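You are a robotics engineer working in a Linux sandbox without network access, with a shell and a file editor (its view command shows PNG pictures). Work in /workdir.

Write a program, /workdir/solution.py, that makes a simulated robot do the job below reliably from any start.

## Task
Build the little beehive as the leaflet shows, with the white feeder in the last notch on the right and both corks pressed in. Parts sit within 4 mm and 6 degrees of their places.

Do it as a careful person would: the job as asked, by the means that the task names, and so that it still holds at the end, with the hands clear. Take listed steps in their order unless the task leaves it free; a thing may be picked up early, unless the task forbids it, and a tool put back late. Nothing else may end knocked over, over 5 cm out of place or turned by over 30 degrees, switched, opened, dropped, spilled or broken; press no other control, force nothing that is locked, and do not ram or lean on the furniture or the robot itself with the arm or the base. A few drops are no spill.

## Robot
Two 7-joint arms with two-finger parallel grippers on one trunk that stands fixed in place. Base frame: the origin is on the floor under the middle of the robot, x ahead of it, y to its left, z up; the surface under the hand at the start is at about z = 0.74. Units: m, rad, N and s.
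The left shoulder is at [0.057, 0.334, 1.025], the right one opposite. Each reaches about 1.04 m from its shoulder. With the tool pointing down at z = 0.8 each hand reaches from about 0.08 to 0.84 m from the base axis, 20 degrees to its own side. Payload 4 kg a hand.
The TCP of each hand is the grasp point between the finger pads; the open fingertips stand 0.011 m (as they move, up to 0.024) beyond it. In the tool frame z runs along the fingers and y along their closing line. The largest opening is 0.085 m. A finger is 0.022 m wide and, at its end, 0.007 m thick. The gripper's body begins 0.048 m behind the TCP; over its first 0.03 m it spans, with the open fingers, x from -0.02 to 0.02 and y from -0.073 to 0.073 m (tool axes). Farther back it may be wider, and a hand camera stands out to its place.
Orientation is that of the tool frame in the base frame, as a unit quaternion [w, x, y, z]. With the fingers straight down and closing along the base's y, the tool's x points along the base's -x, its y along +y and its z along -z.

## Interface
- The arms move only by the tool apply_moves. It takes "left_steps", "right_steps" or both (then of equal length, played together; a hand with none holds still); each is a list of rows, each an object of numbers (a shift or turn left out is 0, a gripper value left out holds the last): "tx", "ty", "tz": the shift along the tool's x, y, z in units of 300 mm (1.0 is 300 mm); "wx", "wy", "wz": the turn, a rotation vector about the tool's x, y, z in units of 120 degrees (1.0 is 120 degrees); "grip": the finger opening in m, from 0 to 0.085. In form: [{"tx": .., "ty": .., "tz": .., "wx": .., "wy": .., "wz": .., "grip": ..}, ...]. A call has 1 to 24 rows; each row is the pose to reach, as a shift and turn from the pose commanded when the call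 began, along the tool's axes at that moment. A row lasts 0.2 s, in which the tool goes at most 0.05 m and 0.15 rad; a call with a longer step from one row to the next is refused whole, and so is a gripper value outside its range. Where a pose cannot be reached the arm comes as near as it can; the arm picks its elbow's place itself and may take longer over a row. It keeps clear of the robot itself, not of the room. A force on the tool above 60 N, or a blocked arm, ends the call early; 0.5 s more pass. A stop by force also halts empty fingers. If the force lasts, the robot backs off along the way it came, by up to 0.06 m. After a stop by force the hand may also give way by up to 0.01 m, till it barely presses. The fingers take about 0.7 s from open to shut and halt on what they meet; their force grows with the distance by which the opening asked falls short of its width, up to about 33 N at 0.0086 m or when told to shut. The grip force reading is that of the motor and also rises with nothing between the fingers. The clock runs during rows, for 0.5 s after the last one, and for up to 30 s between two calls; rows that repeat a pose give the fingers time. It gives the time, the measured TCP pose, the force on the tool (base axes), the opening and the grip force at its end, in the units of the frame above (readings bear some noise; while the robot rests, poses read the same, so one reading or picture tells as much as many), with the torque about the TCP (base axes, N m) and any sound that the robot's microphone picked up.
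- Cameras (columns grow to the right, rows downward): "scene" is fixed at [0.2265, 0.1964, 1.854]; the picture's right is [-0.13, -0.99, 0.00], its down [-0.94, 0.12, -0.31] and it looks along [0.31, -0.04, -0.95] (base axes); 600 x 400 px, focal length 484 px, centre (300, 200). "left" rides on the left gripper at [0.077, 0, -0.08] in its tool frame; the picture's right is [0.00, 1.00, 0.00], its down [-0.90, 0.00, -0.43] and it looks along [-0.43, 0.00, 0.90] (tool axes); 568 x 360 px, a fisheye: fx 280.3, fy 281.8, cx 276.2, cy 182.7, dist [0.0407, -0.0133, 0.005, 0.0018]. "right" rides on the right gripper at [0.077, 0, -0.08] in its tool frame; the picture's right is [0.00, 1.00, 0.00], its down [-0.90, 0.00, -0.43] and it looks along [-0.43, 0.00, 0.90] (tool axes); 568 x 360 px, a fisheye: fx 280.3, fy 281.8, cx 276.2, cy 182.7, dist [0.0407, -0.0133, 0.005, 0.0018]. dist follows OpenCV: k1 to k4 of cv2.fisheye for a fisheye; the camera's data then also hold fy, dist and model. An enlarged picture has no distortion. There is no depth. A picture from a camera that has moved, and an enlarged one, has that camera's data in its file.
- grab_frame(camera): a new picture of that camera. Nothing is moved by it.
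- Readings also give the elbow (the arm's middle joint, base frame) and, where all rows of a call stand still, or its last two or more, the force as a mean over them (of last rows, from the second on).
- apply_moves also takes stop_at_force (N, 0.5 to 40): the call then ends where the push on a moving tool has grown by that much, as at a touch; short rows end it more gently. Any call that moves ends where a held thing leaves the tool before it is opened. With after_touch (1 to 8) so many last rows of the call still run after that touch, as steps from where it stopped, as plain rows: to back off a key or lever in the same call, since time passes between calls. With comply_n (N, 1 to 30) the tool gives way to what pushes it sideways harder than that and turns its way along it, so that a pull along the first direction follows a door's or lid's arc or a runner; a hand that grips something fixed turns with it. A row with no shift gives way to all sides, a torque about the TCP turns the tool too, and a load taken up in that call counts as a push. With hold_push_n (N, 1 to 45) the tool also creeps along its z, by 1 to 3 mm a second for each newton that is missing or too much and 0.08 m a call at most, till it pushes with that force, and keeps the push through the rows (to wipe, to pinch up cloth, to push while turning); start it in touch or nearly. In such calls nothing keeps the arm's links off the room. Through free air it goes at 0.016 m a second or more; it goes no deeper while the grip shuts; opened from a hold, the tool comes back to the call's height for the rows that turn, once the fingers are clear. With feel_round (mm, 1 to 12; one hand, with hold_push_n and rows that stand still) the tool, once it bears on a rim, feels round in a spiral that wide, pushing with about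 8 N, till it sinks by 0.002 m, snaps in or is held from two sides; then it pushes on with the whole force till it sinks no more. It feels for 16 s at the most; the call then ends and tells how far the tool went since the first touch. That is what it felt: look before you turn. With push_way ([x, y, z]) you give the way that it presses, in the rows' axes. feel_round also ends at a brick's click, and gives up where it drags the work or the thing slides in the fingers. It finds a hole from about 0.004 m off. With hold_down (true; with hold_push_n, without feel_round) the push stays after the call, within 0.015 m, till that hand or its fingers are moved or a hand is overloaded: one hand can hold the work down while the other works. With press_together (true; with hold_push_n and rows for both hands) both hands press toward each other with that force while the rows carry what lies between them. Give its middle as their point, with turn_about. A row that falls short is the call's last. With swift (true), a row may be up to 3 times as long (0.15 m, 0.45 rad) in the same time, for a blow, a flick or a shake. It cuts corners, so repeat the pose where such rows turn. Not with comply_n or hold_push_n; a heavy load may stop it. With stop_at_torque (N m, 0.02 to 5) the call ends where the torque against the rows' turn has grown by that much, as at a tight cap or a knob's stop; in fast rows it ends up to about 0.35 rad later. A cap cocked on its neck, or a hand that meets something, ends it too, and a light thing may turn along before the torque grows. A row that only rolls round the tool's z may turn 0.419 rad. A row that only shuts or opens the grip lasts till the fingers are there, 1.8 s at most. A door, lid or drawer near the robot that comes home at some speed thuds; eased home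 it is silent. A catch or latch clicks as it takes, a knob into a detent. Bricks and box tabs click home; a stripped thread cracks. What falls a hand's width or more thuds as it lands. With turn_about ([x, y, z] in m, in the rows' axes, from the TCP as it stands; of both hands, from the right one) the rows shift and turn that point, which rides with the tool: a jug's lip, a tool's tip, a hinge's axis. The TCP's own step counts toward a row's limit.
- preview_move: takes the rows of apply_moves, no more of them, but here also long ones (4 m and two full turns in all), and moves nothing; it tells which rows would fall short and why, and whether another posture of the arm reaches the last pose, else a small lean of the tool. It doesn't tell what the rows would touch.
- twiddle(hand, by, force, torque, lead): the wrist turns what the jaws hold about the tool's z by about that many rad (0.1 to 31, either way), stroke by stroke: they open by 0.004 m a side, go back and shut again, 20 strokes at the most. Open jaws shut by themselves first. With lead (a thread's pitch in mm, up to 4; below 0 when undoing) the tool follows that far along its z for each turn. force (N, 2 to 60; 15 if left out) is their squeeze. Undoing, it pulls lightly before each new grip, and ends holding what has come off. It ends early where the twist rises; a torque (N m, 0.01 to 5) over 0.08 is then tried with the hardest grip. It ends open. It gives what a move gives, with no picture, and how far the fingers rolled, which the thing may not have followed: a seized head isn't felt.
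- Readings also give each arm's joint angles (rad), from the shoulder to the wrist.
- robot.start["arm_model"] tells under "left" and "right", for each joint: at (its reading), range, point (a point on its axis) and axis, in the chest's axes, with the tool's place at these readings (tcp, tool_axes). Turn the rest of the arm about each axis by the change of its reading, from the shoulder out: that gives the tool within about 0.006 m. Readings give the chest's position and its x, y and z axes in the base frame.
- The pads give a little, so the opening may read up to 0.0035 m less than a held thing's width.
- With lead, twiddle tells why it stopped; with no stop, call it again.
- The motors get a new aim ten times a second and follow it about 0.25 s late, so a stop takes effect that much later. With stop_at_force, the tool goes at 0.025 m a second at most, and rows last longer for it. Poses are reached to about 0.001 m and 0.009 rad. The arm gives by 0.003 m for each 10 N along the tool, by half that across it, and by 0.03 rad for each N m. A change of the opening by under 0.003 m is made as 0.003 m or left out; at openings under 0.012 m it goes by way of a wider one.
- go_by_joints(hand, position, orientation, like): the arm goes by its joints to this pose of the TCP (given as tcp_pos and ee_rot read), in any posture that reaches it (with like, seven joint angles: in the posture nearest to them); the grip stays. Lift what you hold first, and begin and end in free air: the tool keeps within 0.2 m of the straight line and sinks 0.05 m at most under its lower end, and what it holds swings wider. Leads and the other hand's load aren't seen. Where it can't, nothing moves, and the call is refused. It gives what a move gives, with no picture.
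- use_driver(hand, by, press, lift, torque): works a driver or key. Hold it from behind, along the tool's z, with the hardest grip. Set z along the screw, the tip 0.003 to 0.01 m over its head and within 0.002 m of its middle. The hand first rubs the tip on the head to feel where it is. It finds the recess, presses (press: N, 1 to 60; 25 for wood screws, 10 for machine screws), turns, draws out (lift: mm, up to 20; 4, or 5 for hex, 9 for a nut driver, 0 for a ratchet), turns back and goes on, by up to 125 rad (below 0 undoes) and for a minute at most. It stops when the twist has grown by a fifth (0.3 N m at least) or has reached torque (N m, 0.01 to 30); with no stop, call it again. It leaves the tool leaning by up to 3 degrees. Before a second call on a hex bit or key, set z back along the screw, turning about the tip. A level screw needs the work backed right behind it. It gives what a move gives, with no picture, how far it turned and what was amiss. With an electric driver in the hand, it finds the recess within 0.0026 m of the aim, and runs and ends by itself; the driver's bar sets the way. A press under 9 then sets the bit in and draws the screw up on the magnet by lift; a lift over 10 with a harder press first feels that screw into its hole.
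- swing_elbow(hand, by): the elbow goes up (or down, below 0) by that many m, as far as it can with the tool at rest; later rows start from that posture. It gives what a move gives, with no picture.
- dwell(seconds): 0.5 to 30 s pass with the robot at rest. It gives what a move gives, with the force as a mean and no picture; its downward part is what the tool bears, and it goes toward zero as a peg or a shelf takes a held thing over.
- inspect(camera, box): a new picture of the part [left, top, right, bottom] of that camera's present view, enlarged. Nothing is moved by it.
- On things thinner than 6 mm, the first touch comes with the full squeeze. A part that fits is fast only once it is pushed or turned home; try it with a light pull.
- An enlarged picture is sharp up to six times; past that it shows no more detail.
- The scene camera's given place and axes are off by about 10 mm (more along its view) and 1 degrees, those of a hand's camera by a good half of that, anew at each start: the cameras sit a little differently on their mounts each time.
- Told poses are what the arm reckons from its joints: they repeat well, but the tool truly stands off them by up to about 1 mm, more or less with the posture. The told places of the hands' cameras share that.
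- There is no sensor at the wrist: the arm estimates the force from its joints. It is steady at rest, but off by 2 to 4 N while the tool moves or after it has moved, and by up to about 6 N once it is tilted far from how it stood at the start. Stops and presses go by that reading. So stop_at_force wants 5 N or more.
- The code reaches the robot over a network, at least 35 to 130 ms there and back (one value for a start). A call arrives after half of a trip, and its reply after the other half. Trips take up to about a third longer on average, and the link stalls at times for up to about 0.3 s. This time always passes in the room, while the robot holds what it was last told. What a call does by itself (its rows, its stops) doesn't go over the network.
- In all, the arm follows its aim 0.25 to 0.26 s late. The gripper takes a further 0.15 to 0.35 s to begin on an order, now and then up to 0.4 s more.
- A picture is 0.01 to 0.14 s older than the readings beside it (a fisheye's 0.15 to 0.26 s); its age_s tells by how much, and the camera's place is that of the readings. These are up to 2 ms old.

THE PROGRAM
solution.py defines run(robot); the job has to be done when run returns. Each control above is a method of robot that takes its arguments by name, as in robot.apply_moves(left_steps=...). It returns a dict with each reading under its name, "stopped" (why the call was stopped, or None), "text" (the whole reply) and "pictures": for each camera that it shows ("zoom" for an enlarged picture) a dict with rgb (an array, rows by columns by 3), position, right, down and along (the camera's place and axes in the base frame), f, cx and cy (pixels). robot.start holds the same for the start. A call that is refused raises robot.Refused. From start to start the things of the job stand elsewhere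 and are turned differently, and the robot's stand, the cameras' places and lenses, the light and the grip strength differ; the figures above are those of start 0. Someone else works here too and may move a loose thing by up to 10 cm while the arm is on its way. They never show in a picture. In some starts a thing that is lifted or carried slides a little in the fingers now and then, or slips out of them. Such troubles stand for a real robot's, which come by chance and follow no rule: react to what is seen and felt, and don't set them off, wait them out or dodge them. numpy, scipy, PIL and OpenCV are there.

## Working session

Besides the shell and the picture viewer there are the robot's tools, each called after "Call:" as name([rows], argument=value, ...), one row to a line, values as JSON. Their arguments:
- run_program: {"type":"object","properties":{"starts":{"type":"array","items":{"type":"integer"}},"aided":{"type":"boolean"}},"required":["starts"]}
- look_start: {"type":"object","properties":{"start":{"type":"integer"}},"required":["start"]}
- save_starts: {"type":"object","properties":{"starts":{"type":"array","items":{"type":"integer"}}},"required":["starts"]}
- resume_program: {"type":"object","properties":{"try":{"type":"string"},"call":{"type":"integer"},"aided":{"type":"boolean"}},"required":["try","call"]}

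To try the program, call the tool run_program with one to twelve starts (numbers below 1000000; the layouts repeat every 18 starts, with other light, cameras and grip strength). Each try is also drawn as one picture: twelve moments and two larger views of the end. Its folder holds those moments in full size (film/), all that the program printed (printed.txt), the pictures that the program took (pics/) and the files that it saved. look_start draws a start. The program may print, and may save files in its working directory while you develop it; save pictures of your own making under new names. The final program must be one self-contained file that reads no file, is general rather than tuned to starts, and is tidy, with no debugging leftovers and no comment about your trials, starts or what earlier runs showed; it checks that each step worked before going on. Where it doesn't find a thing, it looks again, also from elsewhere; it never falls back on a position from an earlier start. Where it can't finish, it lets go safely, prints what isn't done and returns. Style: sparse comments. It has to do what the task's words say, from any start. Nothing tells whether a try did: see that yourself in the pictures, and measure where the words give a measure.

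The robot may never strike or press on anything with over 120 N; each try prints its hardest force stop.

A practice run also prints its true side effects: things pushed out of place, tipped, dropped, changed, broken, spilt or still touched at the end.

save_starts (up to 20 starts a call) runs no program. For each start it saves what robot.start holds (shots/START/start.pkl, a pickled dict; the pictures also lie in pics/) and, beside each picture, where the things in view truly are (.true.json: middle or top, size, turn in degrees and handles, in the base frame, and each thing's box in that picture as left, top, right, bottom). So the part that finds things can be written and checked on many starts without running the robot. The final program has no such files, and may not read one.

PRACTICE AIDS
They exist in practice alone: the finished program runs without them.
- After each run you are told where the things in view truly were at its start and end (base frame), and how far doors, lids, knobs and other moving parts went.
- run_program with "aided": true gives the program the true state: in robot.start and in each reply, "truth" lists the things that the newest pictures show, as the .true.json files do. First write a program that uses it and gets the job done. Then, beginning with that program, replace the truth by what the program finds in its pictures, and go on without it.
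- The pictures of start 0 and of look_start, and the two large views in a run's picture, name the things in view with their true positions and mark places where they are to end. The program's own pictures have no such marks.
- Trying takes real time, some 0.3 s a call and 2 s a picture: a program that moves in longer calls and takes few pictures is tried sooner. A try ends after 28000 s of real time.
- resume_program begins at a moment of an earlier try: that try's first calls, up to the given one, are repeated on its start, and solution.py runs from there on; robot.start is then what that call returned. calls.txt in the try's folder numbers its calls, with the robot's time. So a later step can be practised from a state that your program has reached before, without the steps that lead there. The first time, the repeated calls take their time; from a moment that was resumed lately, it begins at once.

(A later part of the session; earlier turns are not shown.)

```bash
cd /workdir; cat src/b2_kit.py src/c_fit.py
```

```text
CORNERS = ((1, 1), (-1, 1), (-1, -1), (1, -1))
NOTCHES = (-70, -42, -14, 14, 42, 70)
DECK = 26
STRIP_SOCKETS, STRIP_SLOT = (-120, -58, 4, 66), 124


def kit():
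    teeth = [(around(x, 6.8), 7, (90, 101)) for x in NOTCHES]
    sockets = [(around(97 * a, 8.35), around(68 * b, 8.35), (11, 27)) for a, b in CORNERS]
    grooves = [((-16, -8), (-3.5, 9.5), 200), ((-3.5, 9.5), (-16, -8), 200)]
    slots = [(99, around(y, 6.9), (6, 40)) for y in (-75, -25, 25, 75)]

    def hanger(colour, holes=()):
        ends = [((6 * a, 12 * a), (64 * b, 78 * b), 20) for a, b in CORNERS]
        return block(colour, 11, 77, (-9, 0), [*ends, *holes]) + block(colour, 5.9, 15.8, (0, 16.5))

    def disc(r, z):
        return [box for a in (0.3, PI / 4, PI / 2 - 0.3) for box in block(WOOD, r * np.cos(a), r * np.sin(a), z)]
    return {
        "floor": Shape(block(WOOD, 118, 89, (0, DECK), [(56, 36, (20.5, 27)), (46, 26.5, 30), *sockets])
                       + block(YELLOW, 46, (-125, -89), (10, 18))),
        "screen": Shape(block(WHITE, 54.9, 35, (0, 3.9)) + block(WHITE, 21.1, 5.5, (3.9, 16.8)), pitch=2),
        "post": Shape(block(WOOD, 15, 15, (0, 120), grooves) + block(WOOD, 8, 8, (-14, 0)), pitch=2),
        "side": Shape(block(GREEN, 59.4, 6, (0, 100)), pitch=2),
        "back": Shape(block(GREEN, 88.4, 6, (0, 100), teeth)),
        "front": Shape(block(YELLOW, 88.4, 6, (0, 100), [*teeth, (16, 7, (4, 16))])
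                       + block(YELLOW | WOOD | WHITE, 29, (-12, -6), (4, 33.5), [(18, 20, 40), (23.2, 10, 40)])),
        "gate": Shape(block(RED, 22.5, (-3, 0), (0, 68), [(around(x, 3.5), 9, (5.5, 14.4)) for x in (-11, 0, 11)])
                      + block(RED, 8.95, (-17.3, -3), (51.5, 67.5)), pitch=1.5),
        "frame": Shape(hanger(WOOD) + block(WOOD, 7.7, 50, (-80, -9), [(9, 44, (-74, 0))])
                       + block(YELLOW, 2, 44, (-74, -9))),
        "feeder": Shape(hanger(WHITE, [(6.8, (20 * s, 43 * s), 30) for s in (1, -1)]) + block(WHITE, 10.5, 50, (-80, -9))),
        "roof": Shape(block(GREEN, 122, 93, (0, 34), [(114, 85, 24)]) + block(WOOD, 40, 8, (34, 54.5)),
                      rings=[(70 * s, 34 * s, 34, 10.3) for s in (1, -1)]),
        "cork": Shape(disc(8, (0, 2)) + disc(9.6, (2, 9.3)) + disc(14.8, (9.3, 20)) + disc(12.8, (20, 22)), pitch=2,
                      rings=[(0, 0, 0, 8.2), (0, 0, 9.4, 15), (0, 0, 20, 15), (0, 0, 22, 13)],
                      drums=[(4, 9.8), (7, 10), (11, 15), (14.7, 15), (18.4, 15)]),
        "strip": Shape(block(WOOD, 145, 30, (0, 30), [*((around(x, 8.7), 8.7, (15, 31)) for x in STRIP_SOCKETS),
                                                      (around(STRIP_SLOT, 2.1), 23.2, (8, 31))])),
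        "rack": Shape(block(WOOD, 55, 96, (0, 30), [(35, 99, 40), *slots]) + block(WOOD, 35, 58, (0, 6), [(40, 42, 9)])),
        "stand": Shape(block(WOOD, 125, 76, (0, 90), [(130, 66, (10, 99))])),
    }


SHAPES = kit()


def fingertip(opening):
    """How far the fingertips stand beyond the TCP."""
    return np.sqrt(0.05715 ** 2 - (opening / 2 - 0.005) ** 2) - 0.0322


@lru_cache(None)
def hand_shape(opening_mm, camera):
    half, tip = opening_mm / 2, fingertip(opening_mm * MM) / MM
    boxes = block(OTHER, 20, 43, (-100, -47)) + block(OTHER, 38, 38, (-300, -100))
    if camera:
        boxes += (block(OTHER, (-56, 96), 16, (-120, -80), [((-34, 60), 20, (-100, 0))])
                  + block(OTHER, (38, 80), 45, (-165, -132)) + block(OTHER, 50, 50, (-360, -250)))
    for s in (1, -1):
        boxes += (block(OTHER, 11, (s * half, s * (half + 7)), (tip - 38, tip - 2))
                  + block(OTHER, 9, (s * half, s * (half + 7)), (tip - 2, tip))
                  + block(OTHER, 7.5, (s * (half + 7), s * (half + 13)), (tip - 38, tip - 6))
                  + block(OTHER, 18, (s * half, s * (half + 16)), (-50, tip - 38))
                  + block(OTHER, 15, (s * (half + 16), s * (half + 34)), (tip - 56, tip - 41))
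                  + block(OTHER, 15, (s * (half + 16), s * (0.66 * half + 47)), (tip - 72, tip - 56))
                  + block(OTHER, 15, (s * 40, s * (0.27 * half + 62)), (-95, tip - 72)))
    shape = Shape(boxes, pitch=0)
    skin, slack = [], []
    for lo, hi in zip(shape.lo, shape.hi):
        pitch, extra = (0.006, 0) if hi[2] > -0.01 else (0.011, 0.002) if hi[2] > -0.09 else (0.02, 0.008)
        grid = np.stack(np.meshgrid(*[np.linspace(l, h, int((h - l) / pitch) + 2) for l, h in zip(lo, hi)]), -1)
        skin.append(grid[((grid == lo) | (grid == hi)).any(-1)])
        slack += [extra] * len(skin[-1])
    shape.skin, shape.slack = np.vstack(skin), np.array(slack)
    return shape


def hand_at(T, opening, camera=True):
    return Body("hand", T, hand_shape(round(opening / MM), camera))


# ---------------------------------------------------------------- pictures

TABLE_HUE = np.array([0.35, 0.10])
HUES = ((TOP, 0.35, 0.10), (TOP, 0.29, 0.07), (WOOD, 0.2, 0.23), (WOOD, 0.11, 0.16), (GREEN, -0.17, 0.28),
        (YELLOW, 0.2, 0.62), (YELLOW, 0.05, 0.5), (RED, 0.62, 0.05), (WHITE, 0, 0), (OTHER, -0.3, -0.03))


def hue_of(rgb):
    logs = np.log(rgb + 6.0)
    return logs[..., :2] - logs[..., 1:]


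def hue_table():
    hues = np.array(HUES)
    grid = np.stack(np.meshgrid(*[np.arange(256) / 100 - 0.8] * 2, indexing="ij"), -1)
    return hues[np.linalg.norm(grid[..., None, :] - hues[:, 1:], axis=-1).argmin(-1), 0].astype(np.uint8)


HUE_TABLE = hue_table()


def pick(image, uv, how=cv2.INTER_LINEAR):
    return cv2.remap(image, np.asarray(uv, np.float32), None, how, borderMode=cv2.BORDER_REPLICATE)


class Camera:
    """What is learnt of a camera: its true pose in its told one, and its colour cast."""

    def __init__(self):
        self.mount, self.cast = np.eye(4), np.zeros(2)

    def balance(self, images):
        pixels = np.vstack([cv2.blur(image, (5, 5))[::5, ::5].reshape(-1, 3) for image in images])
        hues, centre = hue_of(pixels[pixels.max(1) > 60].astype(float)), TABLE_HUE + [0.03, 0]
        for radius in (0.16, 0.13, 0.1, 0.08, 0.06):
            near = np.linalg.norm(hues - centre, axis=1) < radius
            if near.any():
                centre = np.median(hues[near], axis=0)
        self.cast = centre - TABLE_HUE


class View:
    """A pinhole picture; blinds are the robot's own parts that may stand in it."""

    def __init__(self, picture, camera, blinds=()):
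        self.rgb = picture["rgb"]
        self.f, self.centre = picture["f"], np.array([picture["cx"], picture["cy"]]) - 0.5
        u, _, vt = np.linalg.svd(np.array([picture["right"], picture["down"], picture["along"]]).T)
        self.told = pose(picture["position"], u @ vt)
        self.camera, self.blinds, self.slip = camera, list(blinds), np.eye(4)
        self.size = np.array(self.rgb.shape[1::-1])

    @property
    def T(self):
        return self.told @ self.camera.mount @ self.slip

    @cached_property
    def smooth(self):
        return cv2.GaussianBlur(self.rgb.astype(np.float32), (0, 0), 0.7)

    @cached_property
    def labels(self):
        soft = cv2.GaussianBlur(self.smooth, (0, 0), 0.9)
        index = np.clip((hue_of(soft) - self.camera.cast + 0.805) * 100, 0, 255).astype(np.uint8)
        labels = HUE_TABLE[index[..., 0], index[..., 1]]
        labels[soft.max(2) < 22] = OTHER
        labels[(soft[..., 1] > 243) & (soft[..., 2] > 215)] = WOOD | WHITE
        return labels

    @cached_property
    def grain(self):
        """Edge strength and direction as a double-angle vector, sharp and blurred."""
        gx, gy = (cv2.Sobel(self.smooth, cv2.CV_32F, *d, scale=0.125) for d in ((1, 0), (0, 1)))
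        field = np.dstack([(gx * gx - gy * gy).sum(2), 2 * (gx * gy).sum(2)])
        field /= np.linalg.norm(field, axis=2, keepdims=True) + 90
        return field, cv2.GaussianBlur(field, (0, 0), 2.5)

    def project(self, points):
        c = apply(inv(self.T), points)
        return c[..., :2] / np.maximum(c[..., 2:], 1e-3) * self.f + self.centre

    def within(self, uv, border=3):
        return ((uv > border) & (uv < self.size - 1 - border)).all(-1)

    def scale(self, point):
        return self.f / max(0.05, apply(inv(self.T), point)[2])

    def sees(self, points, bodies):
        eye = self.T[:3, 3]
        seen = self.within(self.project(points))
        if not seen.any():
            return seen
        middle = points.mean(0)
        spread = np.linalg.norm(points - middle, axis=1).max()
        for grow, group in ((-2e-5, bodies), (0.002, self.blinds)):
            for body in group:
                if seen.any() and segment_distance(body.middle, eye, middle) < body.shape.radius + spread:
                    back = inv(body.T)
                    seen[seen] = ~body.shape.hides(apply(back, eye), apply(back, points[seen]), grow)
        return seen

    def cover(self, body):
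        mask = np.zeros(self.rgb.shape[:2], np.uint8)
        corners = apply(body.T, body.shape.corners)
        ahead = (apply(inv(self.T), corners)[..., 2] > 0.01).all(1)
        for box in self.project(corners[ahead]):
            cv2.fillConvexPoly(mask, cv2.convexHull(box.round().astype(np.int32)), 255)
        return cv2.dilate(mask, np.ones((5, 5), np.uint8))

    def unexplained(self, bodies):
        """The labels, with 0 where the bodies or the robot account for them."""
        taken = np.zeros_like(self.labels)
        for body in bodies:
            taken |= self.cover(body) & np.uint8(np.bitwise_or.reduce(body.shape.tint) | OTHER)
        for blind in self.blinds:
            taken |= self.cover(blind)
        return self.labels * (self.labels & taken == 0)

    def tinted(self, points, tints):
        return pick(self.labels, self.project(points), cv2.INTER_NEAREST) & tints > 0

    def edges_of(self, body, others):
        """The body's edge points that this picture should show clear of other edges."""
        points, ways = apply(body.T, body.shape.edge), body.shape.way @ body.T[:3, :3].T
        grazed = np.abs((unit(self.T[:3, 3] - points) @ body.T[:3, :3] * body.shape.bulge).sum(1)) < 0.113
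        rows = np.flatnonzero(grazed)[self.sees(points[grazed], [body, *others])]
        if len(rows) < 3:
            return rows[:0]
        points, ways = points[rows], ways[rows]
        uv = self.project(points)
        tangent = self.project(points + MM * ways) - uv
        length = np.linalg.norm(tangent, axis=1)
        tangent = unit(tangent)
        i, j = cKDTree(uv).query_pairs(max(4.0, 2.5 * np.median(length)), output_type="ndarray").T
        d = uv[j] - uv[i]
        close = np.abs(d[:, 0] * tangent[i, 1] - d[:, 1] * tangent[i, 0]) < 3
        close &= np.abs((tangent[i] * tangent[j]).sum(1)) > 0.9
        close &= np.linalg.norm(np.cross(points[j] - points[i], ways[i]), axis=1) > 1.4 * MM
        depth = np.linalg.norm(points - self.T[:3, 3], axis=1)
        i, j = i[close], j[close]
        blurred = length * depth / self.f < 0.2 * MM
        blurred[np.where(depth[i] - points[i, 2] > depth[j] - points[j, 2], i, j)] = True
        return rows[~blurred]

    def faces_of(self, body, others):
        points = apply(body.T, body.shape.face)
        facing = (unit(self.T[:3, 3] - points) * (body.shape.normal @ body.T[:3, :3].T)).sum(1)
        rows = thin(np.flatnonzero(facing > 0.2), 120)
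        return rows[self.sees(points[rows], [body, *others])] if len(rows) else rows

    def find_edges(self, points, ways, reach):
        """For each edge point: the picture's normal, and the offset and strength of the likeliest edge along it."""
        uv = self.project(points)
        tangent = self.project(points + MM * ways) - uv
        length = np.linalg.norm(tangent, axis=1, keepdims=True)
        normal = unit(tangent)[:, ::-1] * [-1, 1]
        tangent = unit(tangent) * np.clip(length, 0.7, 3)
        steps = np.arange(-np.ceil(reach) - 2, np.ceil(reach) + 2.5)
        grid = uv[:, None] + steps[:, None] * normal[:, None]
        profile = sum(pick(self.smooth, grid + k * tangent[:, None], cv2.INTER_CUBIC) for k in (-0.8, 0, 0.8)) / 3
        slope = np.linalg.norm(profile[:, 2:] - profile[:, :-2], axis=2) / 2
        before, here, after = slope[:, :-2], slope[:, 1:-1], slope[:, 2:]
        merit = ((here >= before) & (here > after) & (here > 3)) * np.sqrt(np.minimum(here, 30))
        merit = merit * np.exp(-(steps[2:-2] / reach) ** 2)
        best = np.arange(len(uv)), merit.argmax(1)
        bend = np.minimum(before[best] - 2 * here[best] + after[best], -1e-6)
        offset = steps[2:-2][best[1]] + np.clip((before[best] - after[best]) / (2 * bend), -0.5, 0.5)
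        return normal, offset, here[best] * (merit[best] > 0)

    def agreement(self, points, ways, blurred):
        uv = self.project(points)
        t = unit(self.project(points + MM * ways) - uv)
        g = pick(self.grain[blurred], uv)
        return g[..., 0] * (t[..., 1] ** 2 - t[..., 0] ** 2) - g[..., 1] * 2 * t[..., 0] * t[..., 1]


# ---------------------------------------------------------------- fitting shapes to pictures

def best_views(body, views, others, count):
    points = apply(body.T, thin(body.shape.face, 30))
    shares = np.array([v.sees(points, others).mean() for v in views])
    merit = shares * np.sqrt([v.scale(body.middle) for v in views])
    rays = unit(np.array([v.T[:3, 3] for v in views]) - body.middle)
    chosen = []
    while len(chosen) < count and (merit * (shares > 0.25)).max() > 0:
        k = (merit * (shares > 0.25)).argmax()
        chosen.append(views[k])
        merit *= np.minimum(1, np.linalg.norm(rays - rays[k], axis=1) / 0.35 + 0.3)
        merit[k] = 0
    return chosen


def evidence(body, views, others):
    """How well the pictures bear out each of the body's edge points, from 0 to 1; less where its colours are wrong."""
    edges, colours = [], []
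    for view in views:
        rows = view.edges_of(body, others)
        if len(rows):
            points, ways = apply(body.T, body.shape.edge[rows]), body.shape.way[rows] @ body.T[:3, :3].T
            reach = max(2, 1.5 * MM * view.scale(body.middle))
            _, offset, strength = view.find_edges(points, ways, reach)
            aligned = np.clip(view.agreement(points[None], ways[None], False)[0] * 4, 0, 1)
            edges.append(aligned * (strength > 0) * np.exp(-(1.5 * offset / reach) ** 2))
        rows = view.faces_of(body, others)
        if len(rows):
            colours.append(view.tinted(apply(body.T, body.shape.face[None, rows]), body.shape.tint[rows])[0])
    if not edges or not colours:
        return np.zeros(0)
    return np.concatenate(edges) * min(1, np.concatenate(colours).mean() / 0.8)


def quality(body, views, others=()):
    marks = evidence(body, views, others)
    return marks.sum() / (len(marks) + 8)


def polish(body, views, others, spread, axes=np.eye(3), pivot=None, rounds=5, first=200):
    """Random search for the pose whose edges and colours agree best; spread is its range about the given axes."""
    rng = np.random.default_rng(0)
    pivot = body.middle if pivot is None else pivot
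    shape, start = body.shape, body.T
    shown = [(v, thin(v.edges_of(body, others), 90), thin(v.faces_of(body, others), 40)) for v in views]
    shown = [(v, e, f) for v, e, f in shown if len(e) and len(f)]
    if not shown:
        return
    spread = np.array(spread, float)
    elite = np.zeros((1, 6))
    for k in range(rounds):
        count = 160 if k else first
        fresh = elite[rng.integers(len(elite), size=count)] + rng.normal(size=(count, 6)) * spread * 0.5 ** k
        steps = np.vstack([elite, fresh])
        turns = Rotation.from_rotvec(steps[:, 3:] @ axes.T).as_matrix().transpose(0, 2, 1)
        shifts = (pivot + steps[:, :3] @ axes.T)[:, None]
        score = 0
        for view, e, f in shown:
            points = (apply(start, shape.edge[e]) - pivot) @ turns + shifts
            ways = shape.way[e] @ start[:3, :3].T @ turns
            tints = view.tinted((apply(start, shape.face[f]) - pivot) @ turns + shifts, shape.tint[f])
            score = score + len(e) * (view.agreement(points, ways, k < rounds - 2).mean(1) + 0.6 * tints.mean(1))
        elite = steps[np.argsort(-score)[:8]]
    body.T = nudged(start, np.r_[axes @ elite[0, :3], axes @ elite[0, 3:]], pivot)


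class Belief:
    """What is known of a body before a fit: a pose, and its doubt about a pivot along given axes."""

    def __init__(self, body, doubt, axes=np.eye(3), pivot=None, T=None):
        self.body, self.doubt, self.axes = body, np.array(doubt, float), axes
        self.T = body.T if T is None else T
        self.pivot = apply(self.T, body.shape.middle) if pivot is None else pivot

    def rows(self):
        D = self.T @ inv(self.body.T)
        weigh = np.kron(np.eye(2), self.axes.T) / self.doubt[:, None]
        return weigh, weigh @ np.r_[apply(D, self.pivot) - self.pivot, rotvec(D)]


def fit(beliefs, views, others=(), reaches=(3, 2, 1.2, 0.8, 0.8), loose=None):
    """Draws the bodies' edges onto the pictures' edges; loose gives the doubt of pictures that may move as well."""
    loose = loose or {}
    column = {id(x): 6 * k for k, x in enumerate([*beliefs, *loose])}
    bodies = [b.body for b in beliefs]
    others = [b for b in others if b not in bodies]
    size, shown = 6 * len(column), []
    for k, reach in enumerate(reaches):
        if k in (0, len(reaches) // 2):
            shown = [(b, v, v.edges_of(b.body, [x for x in bodies if x is not b.body] + others))
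                     for b in beliefs for v in views]
        H, g = np.zeros((size, size)), np.zeros(size)

        def add(keys, J, r):
            index = np.concatenate([column[id(key)] + np.arange(6) for key in keys])
            H[np.ix_(index, index)] += J.T @ J
            g[index] += J.T @ r
        for belief, view, rows in shown:
            if len(rows) < 3:
                continue
            body, C = belief.body, view.T
            points = apply(body.T, body.shape.edge[rows])
            c = apply(inv(C), points)
            pixels = max(1.8, reach * MM * view.f / np.median(c[:, 2]))
            normal, offset, strength = view.find_edges(points, body.shape.way[rows] @ body.T[:3, :3].T, pixels)
            weight = np.minimum(strength / 15, 1) / np.sqrt(1 + (offset / (0.3 * pixels)) ** 2) / (0.8 * pixels)
            local = np.c_[normal, -(normal * c[:, :2]).sum(1) / c[:, 2]] * (weight * view.f / c[:, 2])[:, None]
            world = local @ C[:3, :3].T
            J = np.c_[world, np.cross(points - belief.pivot, world)]
            if view in loose:
                add((belief, view), np.c_[J, -local, -np.cross(c, local)], weight * offset)
            else:
                add((belief,), J, weight * offset)
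        for belief in beliefs:
            add((belief,), *belief.rows())
        for view, doubt in loose.items():
            weigh = np.diag(1 / np.repeat(doubt, 3))
            add((view,), weigh, -weigh @ np.r_[view.slip[:3, 3], rotvec(view.slip)])
        step = np.linalg.solve(H, g).reshape(-1, 6)
        for belief, d in zip(beliefs, step):
            belief.body.T = nudged(belief.body.T, d, belief.pivot)
        for view, d in zip(loose, step[len(beliefs):]):
            view.slip = view.slip @ pose(d[:3], rot(d[3:]))


class ColourSpace:
    """For each cell over the table, the share of pictures that show a colour there, known bodies left aside."""

    def __init__(self, views, known, colours, cell=0.004):
        self.cell, self.origin = cell, np.array([0.1, -0.75, TABLE])
        nx, ny, nz = (np.array([1.05, 1.55, 0.18]) / cell).astype(int)
        counts = {c: np.zeros((nz, ny, nx), np.uint8) for c in colours}
        total, top = np.zeros((nz, ny, nx), np.uint8), np.zeros((ny, nx), np.uint8)
        for view in views:
            labels = view.unexplained(known)
            P = np.array([[view.f, 0, view.centre[0]], [0, view.f, view.centre[1]], [0, 0, 1]]) @ inv(view.T)[:3]
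            for k in range(nz):
                H = np.c_[P[:, :2] * cell, P @ np.r_[self.origin + EZ * k * cell, 1]]
                layer = cv2.warpPerspective(labels, H, (nx, ny), flags=cv2.INTER_NEAREST | cv2.WARP_INVERSE_MAP)
                total[k] += layer > 0
                for c in colours:
                    counts[c][k] += layer & c > 0
                if k == 0:
                    top += layer & TOP
        self.share = {c: counts[c] / (total + np.float32(0.7)) for c in colours}
        top = ndimage.binary_opening(top > 0.5 * total[0], np.ones((3, 3))).astype(np.uint8)
        patches = ndimage.label(top)[0]
        top[np.bincount(patches.ravel())[patches] * cell ** 2 < 0.002] = 0
        if top.any():
            cv2.fillConvexPoly(top, cv2.convexHull(cv2.findNonZero(top)), 1)
        self.inland = ndimage.distance_transform_edt(top) * cell

    def spots(self, mask):
        return self.origin + self.cell * np.c_[np.argwhere(mask)[:, ::-1], np.zeros(mask.sum())]

    def propose(self, shape, rests, count):
        """The likeliest poses of a shape; rests are the poses it may have over the origin."""
        main = np.bincount(shape.tint[shape.outward]).argmax()
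        nz, ny, nx = self.share[main].shape
        likely = ndimage.maximum_filter(self.share[main].max(0) > 0.45, int(2 * shape.half.min() / self.cell) + 3)
        likely = ndimage.binary_fill_holes(likely) & (self.inland > 0)
        stride = 1 if shape.radius < 0.12 else 2
        ys, xs = (stride * a for a in np.nonzero(likely[::stride, ::stride]))
        found = []
        for rest in rests:
            rise = shape.normal @ rest[2, :3]
            usable = shape.outward & (rise > -0.3) & (apply(rest, shape.face)[:, 2] < TABLE + nz * self.cell)
            inner = thin(np.flatnonzero(usable), 160)
            outer = thin(np.flatnonzero(usable & (rise < 0.75)), 100)
            points = apply(rest, np.vstack([(shape.face - 0.001 * shape.normal)[inner],
                                            (shape.face + 0.009 * shape.normal)[outer]]))
            cells = np.round((points - EZ * TABLE) / self.cell).astype(int)
            offsets = (np.clip(cells[:, 2], 0, nz - 1) * ny + cells[:, 1]) * nx + cells[:, 0]
            tints = np.r_[shape.tint[inner], [main] * len(outer)]
            weights = np.r_[np.full(len(inner), 1 / len(inner)), np.full(len(outer), -0.7 / len(outer))]
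            spots = ys * nx + xs
            for step, kept in ((12, 2500), (4, 400), (1, 150)):
                score = sum(weights[r] * self.share[tints[r]].take(spots + offsets[r], mode="clip")
                            for r in range(0, len(offsets), step))
                order = np.argsort(-score)[:kept]
                spots, score = spots[order], score[order]
            found += [(merit, spot % nx, spot // nx, rest) for merit, spot in zip(score, spots) if merit > 0.12]
        poses, middles = [], np.full((1, 3), 9.0)
        for _, x, y, rest in sorted(found, key=lambda f: -f[0])[:6000]:
            T = shifted(rest, np.r_[self.origin[:2] + self.cell * np.array([x, y]), 0])
            if np.linalg.norm(middles - apply(T, shape.middle), axis=1).min() > max(0.02, 0.25 * shape.radius):
                poses.append(T)
                middles = np.vstack([middles, apply(T, shape.middle)])
                if len(poses) == count:
                    break
        return poses
```

```bash
cd /workdir; cat src/d_find.py src/e_arm.py
```

```text
# ---------------------------------------------------------------- finding the things

COUNTS = {"floor": 1, "roof": 1, "screen": 1, "stand": 1, "feeder": 1, "frame": 5, "front": 1, "rack": 1, "back": 1,
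          "side": 2, "strip": 1, "gate": 1, "post": 4, "cork": 2}
WALLS, HANGERS, FIXTURES = ("side", "back", "front"), ("frame", "feeder"), ("stand", "rack", "strip")
HOLDS = [*(("stand", kind, at(x, 0, 96)) for kind in HANGERS for x in range(-100, 101, 40)),
         *(("rack", kind, at(0, y, 6)) for kind in WALLS for y in (-75, -25, 25, 75)),
         *(("strip", "post", at(x, 0, 30)) for x in STRIP_SOCKETS),
         ("strip", "gate", at(STRIP_SLOT - 1.55, 0, 8, PI / 2))]
LEVEL = (0.005, 0.005, 0.001, 0.004, 0.004, 0.05)
FREE = (0.005, 0.005, 0.005, 0.08, 0.08, 0.08)
CLOSE, SEEN, SURE = 0.4, 0.48, 0.66


def spins(count, span=2 * PI, tilt=(0, 0, 0)):
    return [rot(EZ * span * k / count) @ rot(tilt) for k in range(count)]


def resting(shape, rotations, height=0):
    return [pose(np.r_[-(R @ shape.middle)[:2], TABLE + height * MM - (shape.corners @ R[2]).min()], R) for R in rotations]


def usual_rests(kind, shape):
    rotations = {"post": spins(6, PI / 2) + spins(30, PI, EX * PI / 2), "cork": spins(1), "floor": spins(90),
                 "gate": spins(24, tilt=-EX * PI / 2) + spins(24, tilt=EX * 1.29) + spins(24, tilt=EY * PI / 2),
                 "stand": spins(90)}.get(kind, spins(45, PI))
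    return resting(shape, rotations, 6 if kind in WALLS else 16 if kind in HANGERS else 0)


def odd_rests(kind, shape):
    if kind not in ("post", "gate"):
        return []
    leans = [R @ roll for tilt in np.arange(0.17, 1.6, 0.17) for R in spins(int(30 * np.sin(tilt)), tilt=EX * tilt)
             for roll in (spins(2, PI / 2) if kind == "post" else spins(2))]
    return resting(shape, leans) + resting(shape, spins(30, tilt=EX * PI / 2), DECK)


def guesses(kind, known):
    """Poses that follow from a known holder, or from the things in it."""
    return ([b.T @ T for holder, part, T in HOLDS if part == kind for b in known if b.kind == holder]
            + [levelled(b.T @ inv(T))
               for holder, part, T in HOLDS if holder == kind != "strip" for b in known if b.kind == part])


def look_alikes(body):
    """Poses in which the body has much the same outline."""
    def about(R, *point):
        return at(*point) @ pose(R=R) @ inv(at(*point))
    flip = rot(EX * PI)
    if body.kind == "post":
        turns = [F @ pose(R=R) for F in (np.eye(4), about(flip, 0, 0, 60), about(flip, 0, 0, 53)) for R in spins(4)]
    elif body.kind == "gate":
        turns = [about(F @ R, 0, -1.5, 34) for F in (np.eye(3), flip) for R in spins(2)]
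    else:
        turns = [pose(R=R) for R in spins(2 if body.kind in ("floor", "front", "strip", "stand") else 1)]
    return [shifted(body.T @ T, EZ * (body.bottom - body.put(body.T @ T).bottom)) for T in turns]


def belief_in(body, free=False):
    if free:
        return Belief(body, FREE)
    if body.kind in WALLS:
        return Belief(body, (0.005, 0.005, 0.001, 0.08, 0.004, 0.05), body.T[:3, :3], body.T[:3, 3])
    return Belief(body, (0.005, 0.005, 0.001, 0.02, 0.02, 0.08) if body.kind in ("post", "gate") else LEVEL)


def nearby(body, others, far=0.12):
    return [b for b in others if b is not body and norm(b.middle - body.middle) < b.shape.radius + body.shape.radius + far]


def telltale(body, views, others):
    """How well the pictures bear out the landing board, which tells the floor's front from its back."""
    if body.kind != "floor":
        return 0.0
    points = apply(body.T, SHAPES["floor"].face[SHAPES["floor"].tint == YELLOW])
    votes = np.concatenate([v.tinted(points[None], YELLOW)[0][v.sees(points, [body, *others])] for v in views])
    return (votes - 0.3).sum() / (len(votes) + 10)


def settle(body, views, others, wide=1.0, free=False):
    """Brings a rough pose onto the pictures, and picks the best of its look-alikes."""
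    near = nearby(body, others)
    views = best_views(body, views, near, 5)
    shift, swing = wide * max(0.004, 0.06 * body.shape.radius), wide * np.clip(0.006 / body.shape.radius, 0.05, 0.15)
    axes, spread = rot(EZ * yaw_of(body.T)), np.array([shift, shift, 0, 0.07 * (body.kind in WALLS), 0, swing])
    if free:
        axes, spread = body.T[:3, :3], np.array([shift, shift, shift, swing, swing, 0.25])
    elif body.kind == "post" and body.T[2, 2] > 0.9:
        spread[5] = 0.25
    twist = 0.07 * EX if body.kind in WALLS else 0.5 * EZ if spread[5] == 0.25 else None
    trials = {}
    for start in [body.T] if twist is None else [body.T, body.T @ turn(twist), body.T @ turn(-twist)]:
        if any(trial.quality > SURE + 0.06 for trial in trials):
            break
        rough = body.put(start)
        polish(rough, views, near, spread, axes, first=900)
        poses = look_alikes(rough) if quality(rough, views, near) > 0.2 else []
        for trial in map(body.put, poses):
            if len(poses) > 1:
                polish(trial, views, near, 0.4 * spread, axes, rounds=3)
            fit([belief_in(trial, free)], views, near, (2.5, 1.5, 1.2))
            marks = evidence(trial, views, near)
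            trial.quality = marks.sum() / (len(marks) + 8)
            trials[trial] = (marks + 0.4 * telltale(trial, views, near) - 0.4).sum()
    best = max(trials, key=lambda t: (t.quality > CLOSE, trials[t]), default=body.put(body.T))
    body.T, body.quality = best.T, best.quality
    return body


def absent(body, views, others):
    """Whether the pictures show other colours where the body should be."""
    votes = [view.tinted(apply(body.T, body.shape.face[None, rows]), body.shape.tint[rows])[0]
             for view in views for rows in [view.faces_of(body, others)] if len(rows) > 15]
    return bool(votes) and np.concatenate(votes).mean() < 0.5 and quality(body, views, others) < 0.25


def clashes(body, others):
    points = apply(body.T, thin(body.shape.face - 0.002 * body.shape.normal, 150))
    for other in nearby(body, others, 0):
        local = apply(inv(other.T), points)
        alike = other.kind == body.kind or {other.kind, body.kind} <= {*WALLS} or {other.kind, body.kind} <= {*HANGERS}
        if alike and (np.abs(local - other.shape.middle) < other.shape.half).all(1).mean() > 0.15:
            return True
        if other.shape.inside(local).mean() > 0.15:
            return True
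    return body.bottom < TABLE - 0.005


def search(kind, count, views, known, shape=None, hints=()):
    """Finds up to count more things of a kind among the known ones."""
    shape, trials = shape or SHAPES[kind], []

    def chosen(least):
        found = []
        for trial in sorted(trials, key=lambda t: -t.quality):
            if trial.quality > least and len(found) < count and not clashes(trial, found):
                found.append(trial)
        return found

    def attempt(poses, wide=1.0, free=False):
        for T in poses:
            trial, others = Body(kind, T, shape), known + chosen(SURE)
            if len(chosen(SURE)) < count and not clashes(trial, others if wide < 1 else chosen(SURE)):
                if not clashes(settle(trial, views, others, wide, free), others):
                    trials.append(trial)
    attempt([b.T for b in hints if b.kind == kind] + guesses(kind, known), 0.6)
    for rests in (usual_rests(kind, shape), odd_rests(kind, shape)):
        if rests and len(chosen(SURE)) < count:
            space = ColourSpace(views, known + chosen(SURE), set(shape.tint.tolist()))
            attempt(space.propose(shape, rests, 2 * (count - len(chosen(SURE))) + 3), free=len(rests) > 200)
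    note("search", kind, [round(float(t.quality), 2) for t in trials if t.quality])  # DEV
    return chosen(SEEN)


def align(views, known, built):
    """Evens out the arms' small errors between the pictures."""
    sure = [belief_in(b) for b in known if b.quality > SEEN and b.kind not in ("post", "gate") and b not in built]
    fit(sure, views, known, (3, 2, 1.5, 1.2), {view: (0.0015, 0.003) for view in views})


def search_all(views, known, built=(), hints=()):
    """Adds what the pictures show of the missing things to the known ones."""
    def missing(kind):
        return COUNTS[kind] - sum(b.kind == kind for b in known)
    for kind in [*COUNTS, "rack", "stand", *WALLS, *HANGERS]:
        if kind == "stand" and missing(kind) and missing("frame") == 5 and missing("feeder"):
            hung = [Body("frame" if x < 100 else "feeder", at(x, 0, 96)) for x in range(-100, 101, 40)]
            load = [Body(kind, np.eye(4)), *hung]
            for stand in search(kind, 1, views, known, Group(load)):
                carry(load, stand.T)
                known += load
                for body in hung:
                    if settle(body, views, known, 0.3).quality < SEEN:
                        known.remove(body)
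        if kind in ("front", "gate"):
            align(views, known, built)
        if missing(kind):
            known += search(kind, missing(kind), views, known, hints=hints)


def survey_ground(views, known):
    """Blocks round whatever else stands on or behind the table, and spots well inside the table's rim."""
    space = ColourSpace(views, known, {TOP, ANY}, 0.008)
    solid = (space.share[TOP][:5].mean(0) < 0.22) & (space.share[ANY][:5].min(0) > 0.5) & (space.inland > 0.01)
    for body in known:
        local = apply(inv(body.T), space.spots(solid)) - body.shape.middle
        solid[solid] = (np.abs(local) > body.shape.half + 0.015).any(1)
    patches, count = ndimage.label(ndimage.binary_closing(ndimage.binary_opening(solid, np.ones((3, 3))), np.ones((7, 7))))
    boxes = block(OTHER, (space.spots(space.inland > 0)[:, 0].max() / MM + 10, 1400), 1000, (0, 350))
    for k in range(count):
        x, y, _ = space.spots(patches == k + 1).T / MM
        if np.ptp(y) < 220 or x.min() < np.median([b.middle[0] for b in known]) + 0.1:
            boxes += block(OTHER, (x.min() - 15, x.max() + 15), (y.min() - 15, y.max() + 15), (0, 150))
            continue
        # The wide one is the leaflet, which leans back.
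        for row, step in itertools.product(np.arange(y.min(), y.max() + 30, 60), range(5)):
            foot = x[np.abs(y - row) < 40].min()
            boxes += block(OTHER, (foot + 30 * step, 1400), around(row, 30), (0, 55 * (step + 1)))
    lattice = np.zeros(solid.shape, bool)
    lattice[::4, ::4] = True
    return Body("clutter", pose(EZ * TABLE), Shape(boxes, pitch=0)), space.spots(lattice & (space.inland > 0.08))


def floor_in(view, T):
    """The floor's pose in the camera's own frame, if this picture shows it well."""
    body = Body("floor", T)
    if view.sees(apply(T, thin(body.shape.face, 80)), []).mean() < 0.55:
        return None
    polish(body, [view], [], [0.009, 0.009, 0.004, 0, 0, 0.03], rounds=6, first=900)
    fit([Belief(body, [0.02] * 6)], [view], reaches=(4, 3, 2, 1.5, 1, 1))
    return inv(view.T) @ body.T if quality(body, [view]) > 0.55 else None


def find_floor(views):
    """A rough pose of the floor, from pictures whose cameras are not yet calibrated."""
    for T in ColourSpace(views, [], {WOOD, YELLOW}).propose(SHAPES["floor"], usual_rests("floor", SHAPES["floor"]), 3):
        for view in best_views(Body("floor", T), views, [], 3):
            seen = floor_in(view, T)
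            if seen is not None:
                return max(look_alikes(Body("floor", view.T @ seen)), key=lambda P: telltale(Body("floor", P), views, []))
    return None


def calibrate(camera, rolled, others, floor):
    """Learns the camera's mount from pictures of the floor; those in rolled differ only by a roll of the wrist."""
    rolled, others = ([(v.told, T) for v in group for T in [floor_in(v, floor)] if T is not None]
                      for group in (rolled, others))
    if len(rolled) < 2:
        return None

    def unpack(x):
        return (pose(x[:3], rot(x[3:6])), pose([x[6], x[7], TABLE], rot(EZ * x[8])), pose(x[9:12], rot(x[12:])))

    def misfit(x):
        mount, place, sag = unpack(x)
        errors = [x[:6] / 0.01, x[9:] / np.repeat([0.001, 0.003], 3)]
        for group, seen_at, doubt in ((rolled, place @ sag, (0.0002, 0.0015)), (others, place, (0.0015, 0.004))):
            for told, T in group:
                D = inv(seen_at) @ told @ mount @ T
                errors.append(np.r_[D[:3, 3], rotvec(D)] / np.repeat(doubt, 3))
        return np.concatenate(errors)
    start = np.r_[np.zeros(6), floor[:2, 3], yaw_of(floor), np.zeros(6)]
    result = least_squares(misfit, start, loss="soft_l1", x_scale=0.001)
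    camera.mount, place, _ = unpack(result.x)
    note("calibrated", len(rolled), len(others), (result.x * 1000).round(1), result.fun.std().round(2))  # DEV
    return place


# ---------------------------------------------------------------- the arms

ZOOM = [101, 75, 451, 275]
LENS = np.array([0.077, 0, -0.08])
TOUCH = 7.0


class Trouble(Exception):
    """A step did not work as planned."""


class Lost(Trouble):
    """A part is not where it was thought to be."""


class Slipped(Lost):
    """A part has left the fingers."""


def clearance(points, slack, bodies, far=0.06):
    """The least distance from the points, each less its slack, to the bodies."""
    middle = points.mean(0)
    spread = np.linalg.norm(points - middle, axis=1).max() + slack.max()
    for body in bodies:
        if norm(body.middle - middle) < spread + body.shape.radius + far:
            local = apply(inv(body.T), points)
            near = (np.abs(local - body.shape.middle) < body.shape.half + max(far, 0) + slack[:, None]).all(1)
            if near.any():
                far = min(far, (body.shape.distance(local[near]) - slack[near]).min())
    return far


def room(body, bodies, far=0.06):
    return clearance(apply(body.T, body.shape.skin), body.shape.slack, bodies, far)


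def backed(T, far):
    return shifted(T, -far * T[:3, 2])


def between(A, B, share):
    return pose(A[:3, 3] + share * (B[:3, 3] - A[:3, 3]), A[:3, :3] @ rot(share * rotvec(inv(A) @ B)))


def limb(a, b):
    z = unit(b - a)
    x = unit(np.cross(EY + 0.01 * EX, z))
    return Body("arm", pose(a, np.c_[x, np.cross(z, x), z]), Shape(block(OTHER, 52, 52, (-50, norm(b - a) / MM + 50)), pitch=0))


class Arm:
    def __init__(self, robot, readings, name):
        self.robot, self.readings, self.name = robot, readings, name
        self.side, self.camera = 1 if name == "left" else -1, Camera()
        model = readings["arm_model"][name]
        chest = pose(readings["chest position"], np.array(readings["chest axes"]).T)
        self.limits, self.zero = np.array(model["range"]), np.array(model["at"])
        self.points = apply(chest, np.array(model["point"]))
        self.axes = unit(np.array(model["axis"]) @ chest[:3, :3].T)
        self.tool = chest @ pose(model["tcp"], rot(rotvec(np.array(model["tool_axes"]).T)))
        self.upright, points, axes = self.forward(np.zeros(7))
        self.signs = np.sign(axes.sum(1))
        self.shoulder = np.r_[points[0, :2], points[1, 2]]
        self.offset = self.upright[1, 3] - self.shoulder[1]
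        self.lengths = np.diff([points[1, 2], points[3, 2], points[5, 2], self.upright[2, 3]])
        self.column = limb(self.shoulder - 0.3 * EZ, self.shoulder)
        self.commanded, self.heard = self.pose, ""

    @property
    def pose(self):
        w, *xyz = self.readings[f"{self.name}_ee_rot"]
        return pose(self.readings[f"{self.name}_tcp_pos"], Rotation.from_quat([*xyz, w]).as_matrix())

    @property
    def joints(self):
        return np.array(self.readings[f"{self.name}_joint angles"])

    @property
    def opening(self):
        return self.readings[f"{self.name}_opening"]

    @property
    def force(self):
        return np.array(self.readings[f"{self.name}_contact_force"])

    def forward(self, q):
        T, points, axes = np.eye(4), [], []
        for point, axis, angle in zip(self.points, self.axes, q - self.zero):
            points.append(apply(T, point))
            axes.append(T[:3, :3] @ axis)
            R = rot(axis * angle)
            T = T @ pose(point - R @ point, R)
        return T @ self.tool, np.array(points), np.array(axes)

    def solve(self, T, joints=7):
        """The joint angles for a tool pose with the elbow up, or None if one of the first so many is out of range."""
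        upper, fore, hand = self.lengths
        x, y, z = T[:3, 3] - hand * T[:3, 2] - self.shoulder
        out = np.sqrt(max(x * x + y * y - self.offset ** 2, 0))
        bend = np.arccos(np.clip((out * out + z * z - upper ** 2 - fore ** 2) / (2 * upper * fore), -1, 1))
        if out < 0.1 or not 0.3 < bend < self.limits[3, 1] - 0.06:
            return None
        heading = np.arctan2(y, x) - np.arctan2(self.offset, out)
        lean = np.arctan2(out, z) - np.arctan2(fore * np.sin(bend), upper + fore * np.cos(bend))
        M = rot(-EY * (lean + bend)) @ rot(-EZ * heading) @ T[:3, :3] @ self.upright[:3, :3].T
        sign = -1 if M[0, 2] < -0.7 * abs(M[1, 2]) else 1
        q = self.signs * [heading, lean, 0, bend, np.arctan2(sign * M[1, 2], sign * M[0, 2]),
                          sign * np.arccos(np.clip(M[2, 2], -1, 1)), np.arctan2(sign * M[2, 1], -sign * M[2, 0])]
        return q if ((q > self.limits[:, 0] + 0.06) & (q < self.limits[:, 1] - 0.06))[:joints].all() else None

    def facing(self, point, tilt):
        """The tool's axes with the fingers down, leaning away from the shoulder toward a point."""
        return rot(EZ * np.arctan2(*(point - self.shoulder)[1::-1])) @ rot(EX * PI) @ rot(EY * tilt)

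    def bodies(self, q):
        T, points, _ = self.forward(q)
        return [limb(points[1], points[3]), limb(points[3], points[5]), hand_at(T, 0.085)]

    @property
    def rest(self):
        return np.array([1.25 * self.side * self.signs[0], 0, 0, 1.7, 0, 1.44, np.clip(self.joints[6], -1.6, 1.6)])

    def call(self, control, goal=None, **arguments):
        reply = getattr(self.robot, control)(**arguments)
        self.readings.update(reply)
        self.heard = str(reply.get("heard", ""))
        trace(self, control, arguments, reply)  # DEV
        if goal is not None:
            # The measured pose scatters round the commanded one, from which the next rows count.
            reached = not reply["stopped"] and not apart(goal, self.pose, 0.002 + 0.0005 * max(norm(self.force), 2), 0.03)
            self.commanded = between(goal, self.pose, 0.3 * (norm(self.force) < 6) if reached else 1)
        if "left the tool" in (reply.get("stopped") or ""):
            raise Slipped("a part slipped out")
        return reply

    def move(self, *poses, pace=0.045, **options):
        """Goes straight from pose to pose; tells whether nothing stopped it."""
        way = [self.commanded]
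        for T in poses:
            start, (far, angle) = way[-1], gap(way[-1], T)
            if far > 0.6:
                raise Trouble("too far for a straight move")
            count = int(max(far / pace, angle / 0.13)) + 1
            way += [between(start, T, (k + 1) / count) for k in range(count)]
        for leg in (way[k:k + 24] for k in range(1, len(way), 24)):
            rows = [dict(zip(("tx", "ty", "tz", "wx", "wy", "wz"), np.r_[D[:3, 3] / 0.3, rotvec(D) * 1.5 / PI].tolist()))
                    for D in inv(self.commanded) @ leg]
            if self.call("apply_moves", leg[-1], **{f"{self.name}_steps": rows}, **options)["stopped"]:
                return False
        return True

    def feel(self, *poses, pace=0.005, force=TOUCH):
        return self.move(*poses, pace=pace, stop_at_force=force)

    def grip(self, opening):
        self.call("apply_moves", **{f"{self.name}_steps": [{"grip": float(np.clip(opening, 0, 0.085))}]})

    def swing(self, goal):
        start = self.joints
        legs = int(np.max(np.abs(goal - start) / [1.0, 1.2, 1.2, 1.5, 1.3, 1.3, 7])) + 1
        for k in range(legs):
            way = [start + (goal - start) * (k + share) / legs for share in np.linspace(0.1, 1, 10)]
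            T = self.forward(way[-1])[0]
            *xyz, w = Rotation.from_matrix(T[:3, :3]).as_quat().tolist()
            try:
                free = not self.call("go_by_joints", T, hand=self.name, position=T[:3, 3].tolist(),
                                     orientation=[w, *xyz], like=way[-1].tolist())["stopped"]
            except self.robot.Refused:
                note("REFUSED", way[-1])  # DEV
                free = self.move(*(self.forward(q)[0] for q in way))
            if not free:
                raise Trouble("the arm was stopped on its way")

    def travel(self, goal, obstacles, load=None):
        """Goes up, over and down to a pose; load is the held body, posed in the tool's frame."""
        carried = [b for b in (hand_at(np.eye(4), self.opening), load) if b]

        def free(T):
            return min(room(b.put(T @ b.T), obstacles) for b in carried)

        def height(T):
            return max(0.025, min(b.put(T @ b.T).bottom for b in carried) - TABLE - 0.11)

        def exits(T, q, joints):
            inward, least = unit((self.shoulder - T[:3, 3]) * [1, 1, 0]), min(free(T) - 0.004, 0.015)
            found, low = [(0, T, q)], self.solve(T, 0)
            for rise in (0.035, 0.07, 0.11, 0.16, 0.22):
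                for pull, lean in ((0, 0), (0.03, 0), (0, 0.12), (0.06, 0), (0, 0.25), (0.1, 0), (0.06, 0.25), (0.15, 0)):
                    up = nudged(T, np.r_[rise * EZ + pull * inward, lean * np.cross(EZ, inward)], T[:3, 3])
                    high = self.solve(up, joints)
                    if high is not None and all(free(between(T, up, s)) > least for s in (0.2, 0.4, 0.7, 1)):
                        step = high[:4] - (q if low is None else low)[:4]
                        near = q + np.r_[step, 0, -(step[1] + step[3] + lean) * np.cos(q[4]), 0]
                        found.append((rise + pull + 0.3 * lean, up, high if joints == 7 else near))
                        break
            return found
        start, end, best = self.pose, self.solve(goal), None
        if end is None:
            raise Trouble("out of reach")
        far, angle = gap(start, goal)
        if far < 0.15 and angle < 0.5 and np.abs(end - self.joints).max() < 1:
            if all(free(between(start, goal, s)) > 0.015 for s in np.linspace(0.1, 0.9, 7)):
                best = (1, start, None, None)
        routes = [] if best else itertools.product(exits(start, self.joints, 4), exits(goal, end, 7))
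        for (_, up, a), (_, _, b) in sorted(routes, key=lambda r: r[0][0] + r[1][0]):
            least = 1
            for q in np.linspace(a, b, int(np.abs((b - a) * [20, 20, 10, 12, 8, 10, 4]).max()) + 2):
                T = self.forward(q)[0]
                least = min(least, height(T), free(T))
                if best and least <= best[0]:
                    break
            else:
                best = (least, up, a, b)
                if least > 0.05:
                    break
        if not best or best[0] < 0.012:
            raise Trouble("no free way for the arm")
        _, up, _, over = best
        if gap(start, up)[0] > MM and not self.move(up):
            raise Trouble("the arm was stopped on its way")
        if over is not None:
            self.swing(over)
        if apart(self.pose, goal, 0.003, 0.02) and not self.move(goal):
            raise Trouble("the arm was stopped on its way")

    def look(self, blinds=()):
        time.sleep(0.3)
        picture = self.call("inspect", camera=self.name, box=ZOOM)["pictures"]["zoom"]
        return View(picture, self.camera, [hand_at(self.pose, self.opening, False), *blinds])
```

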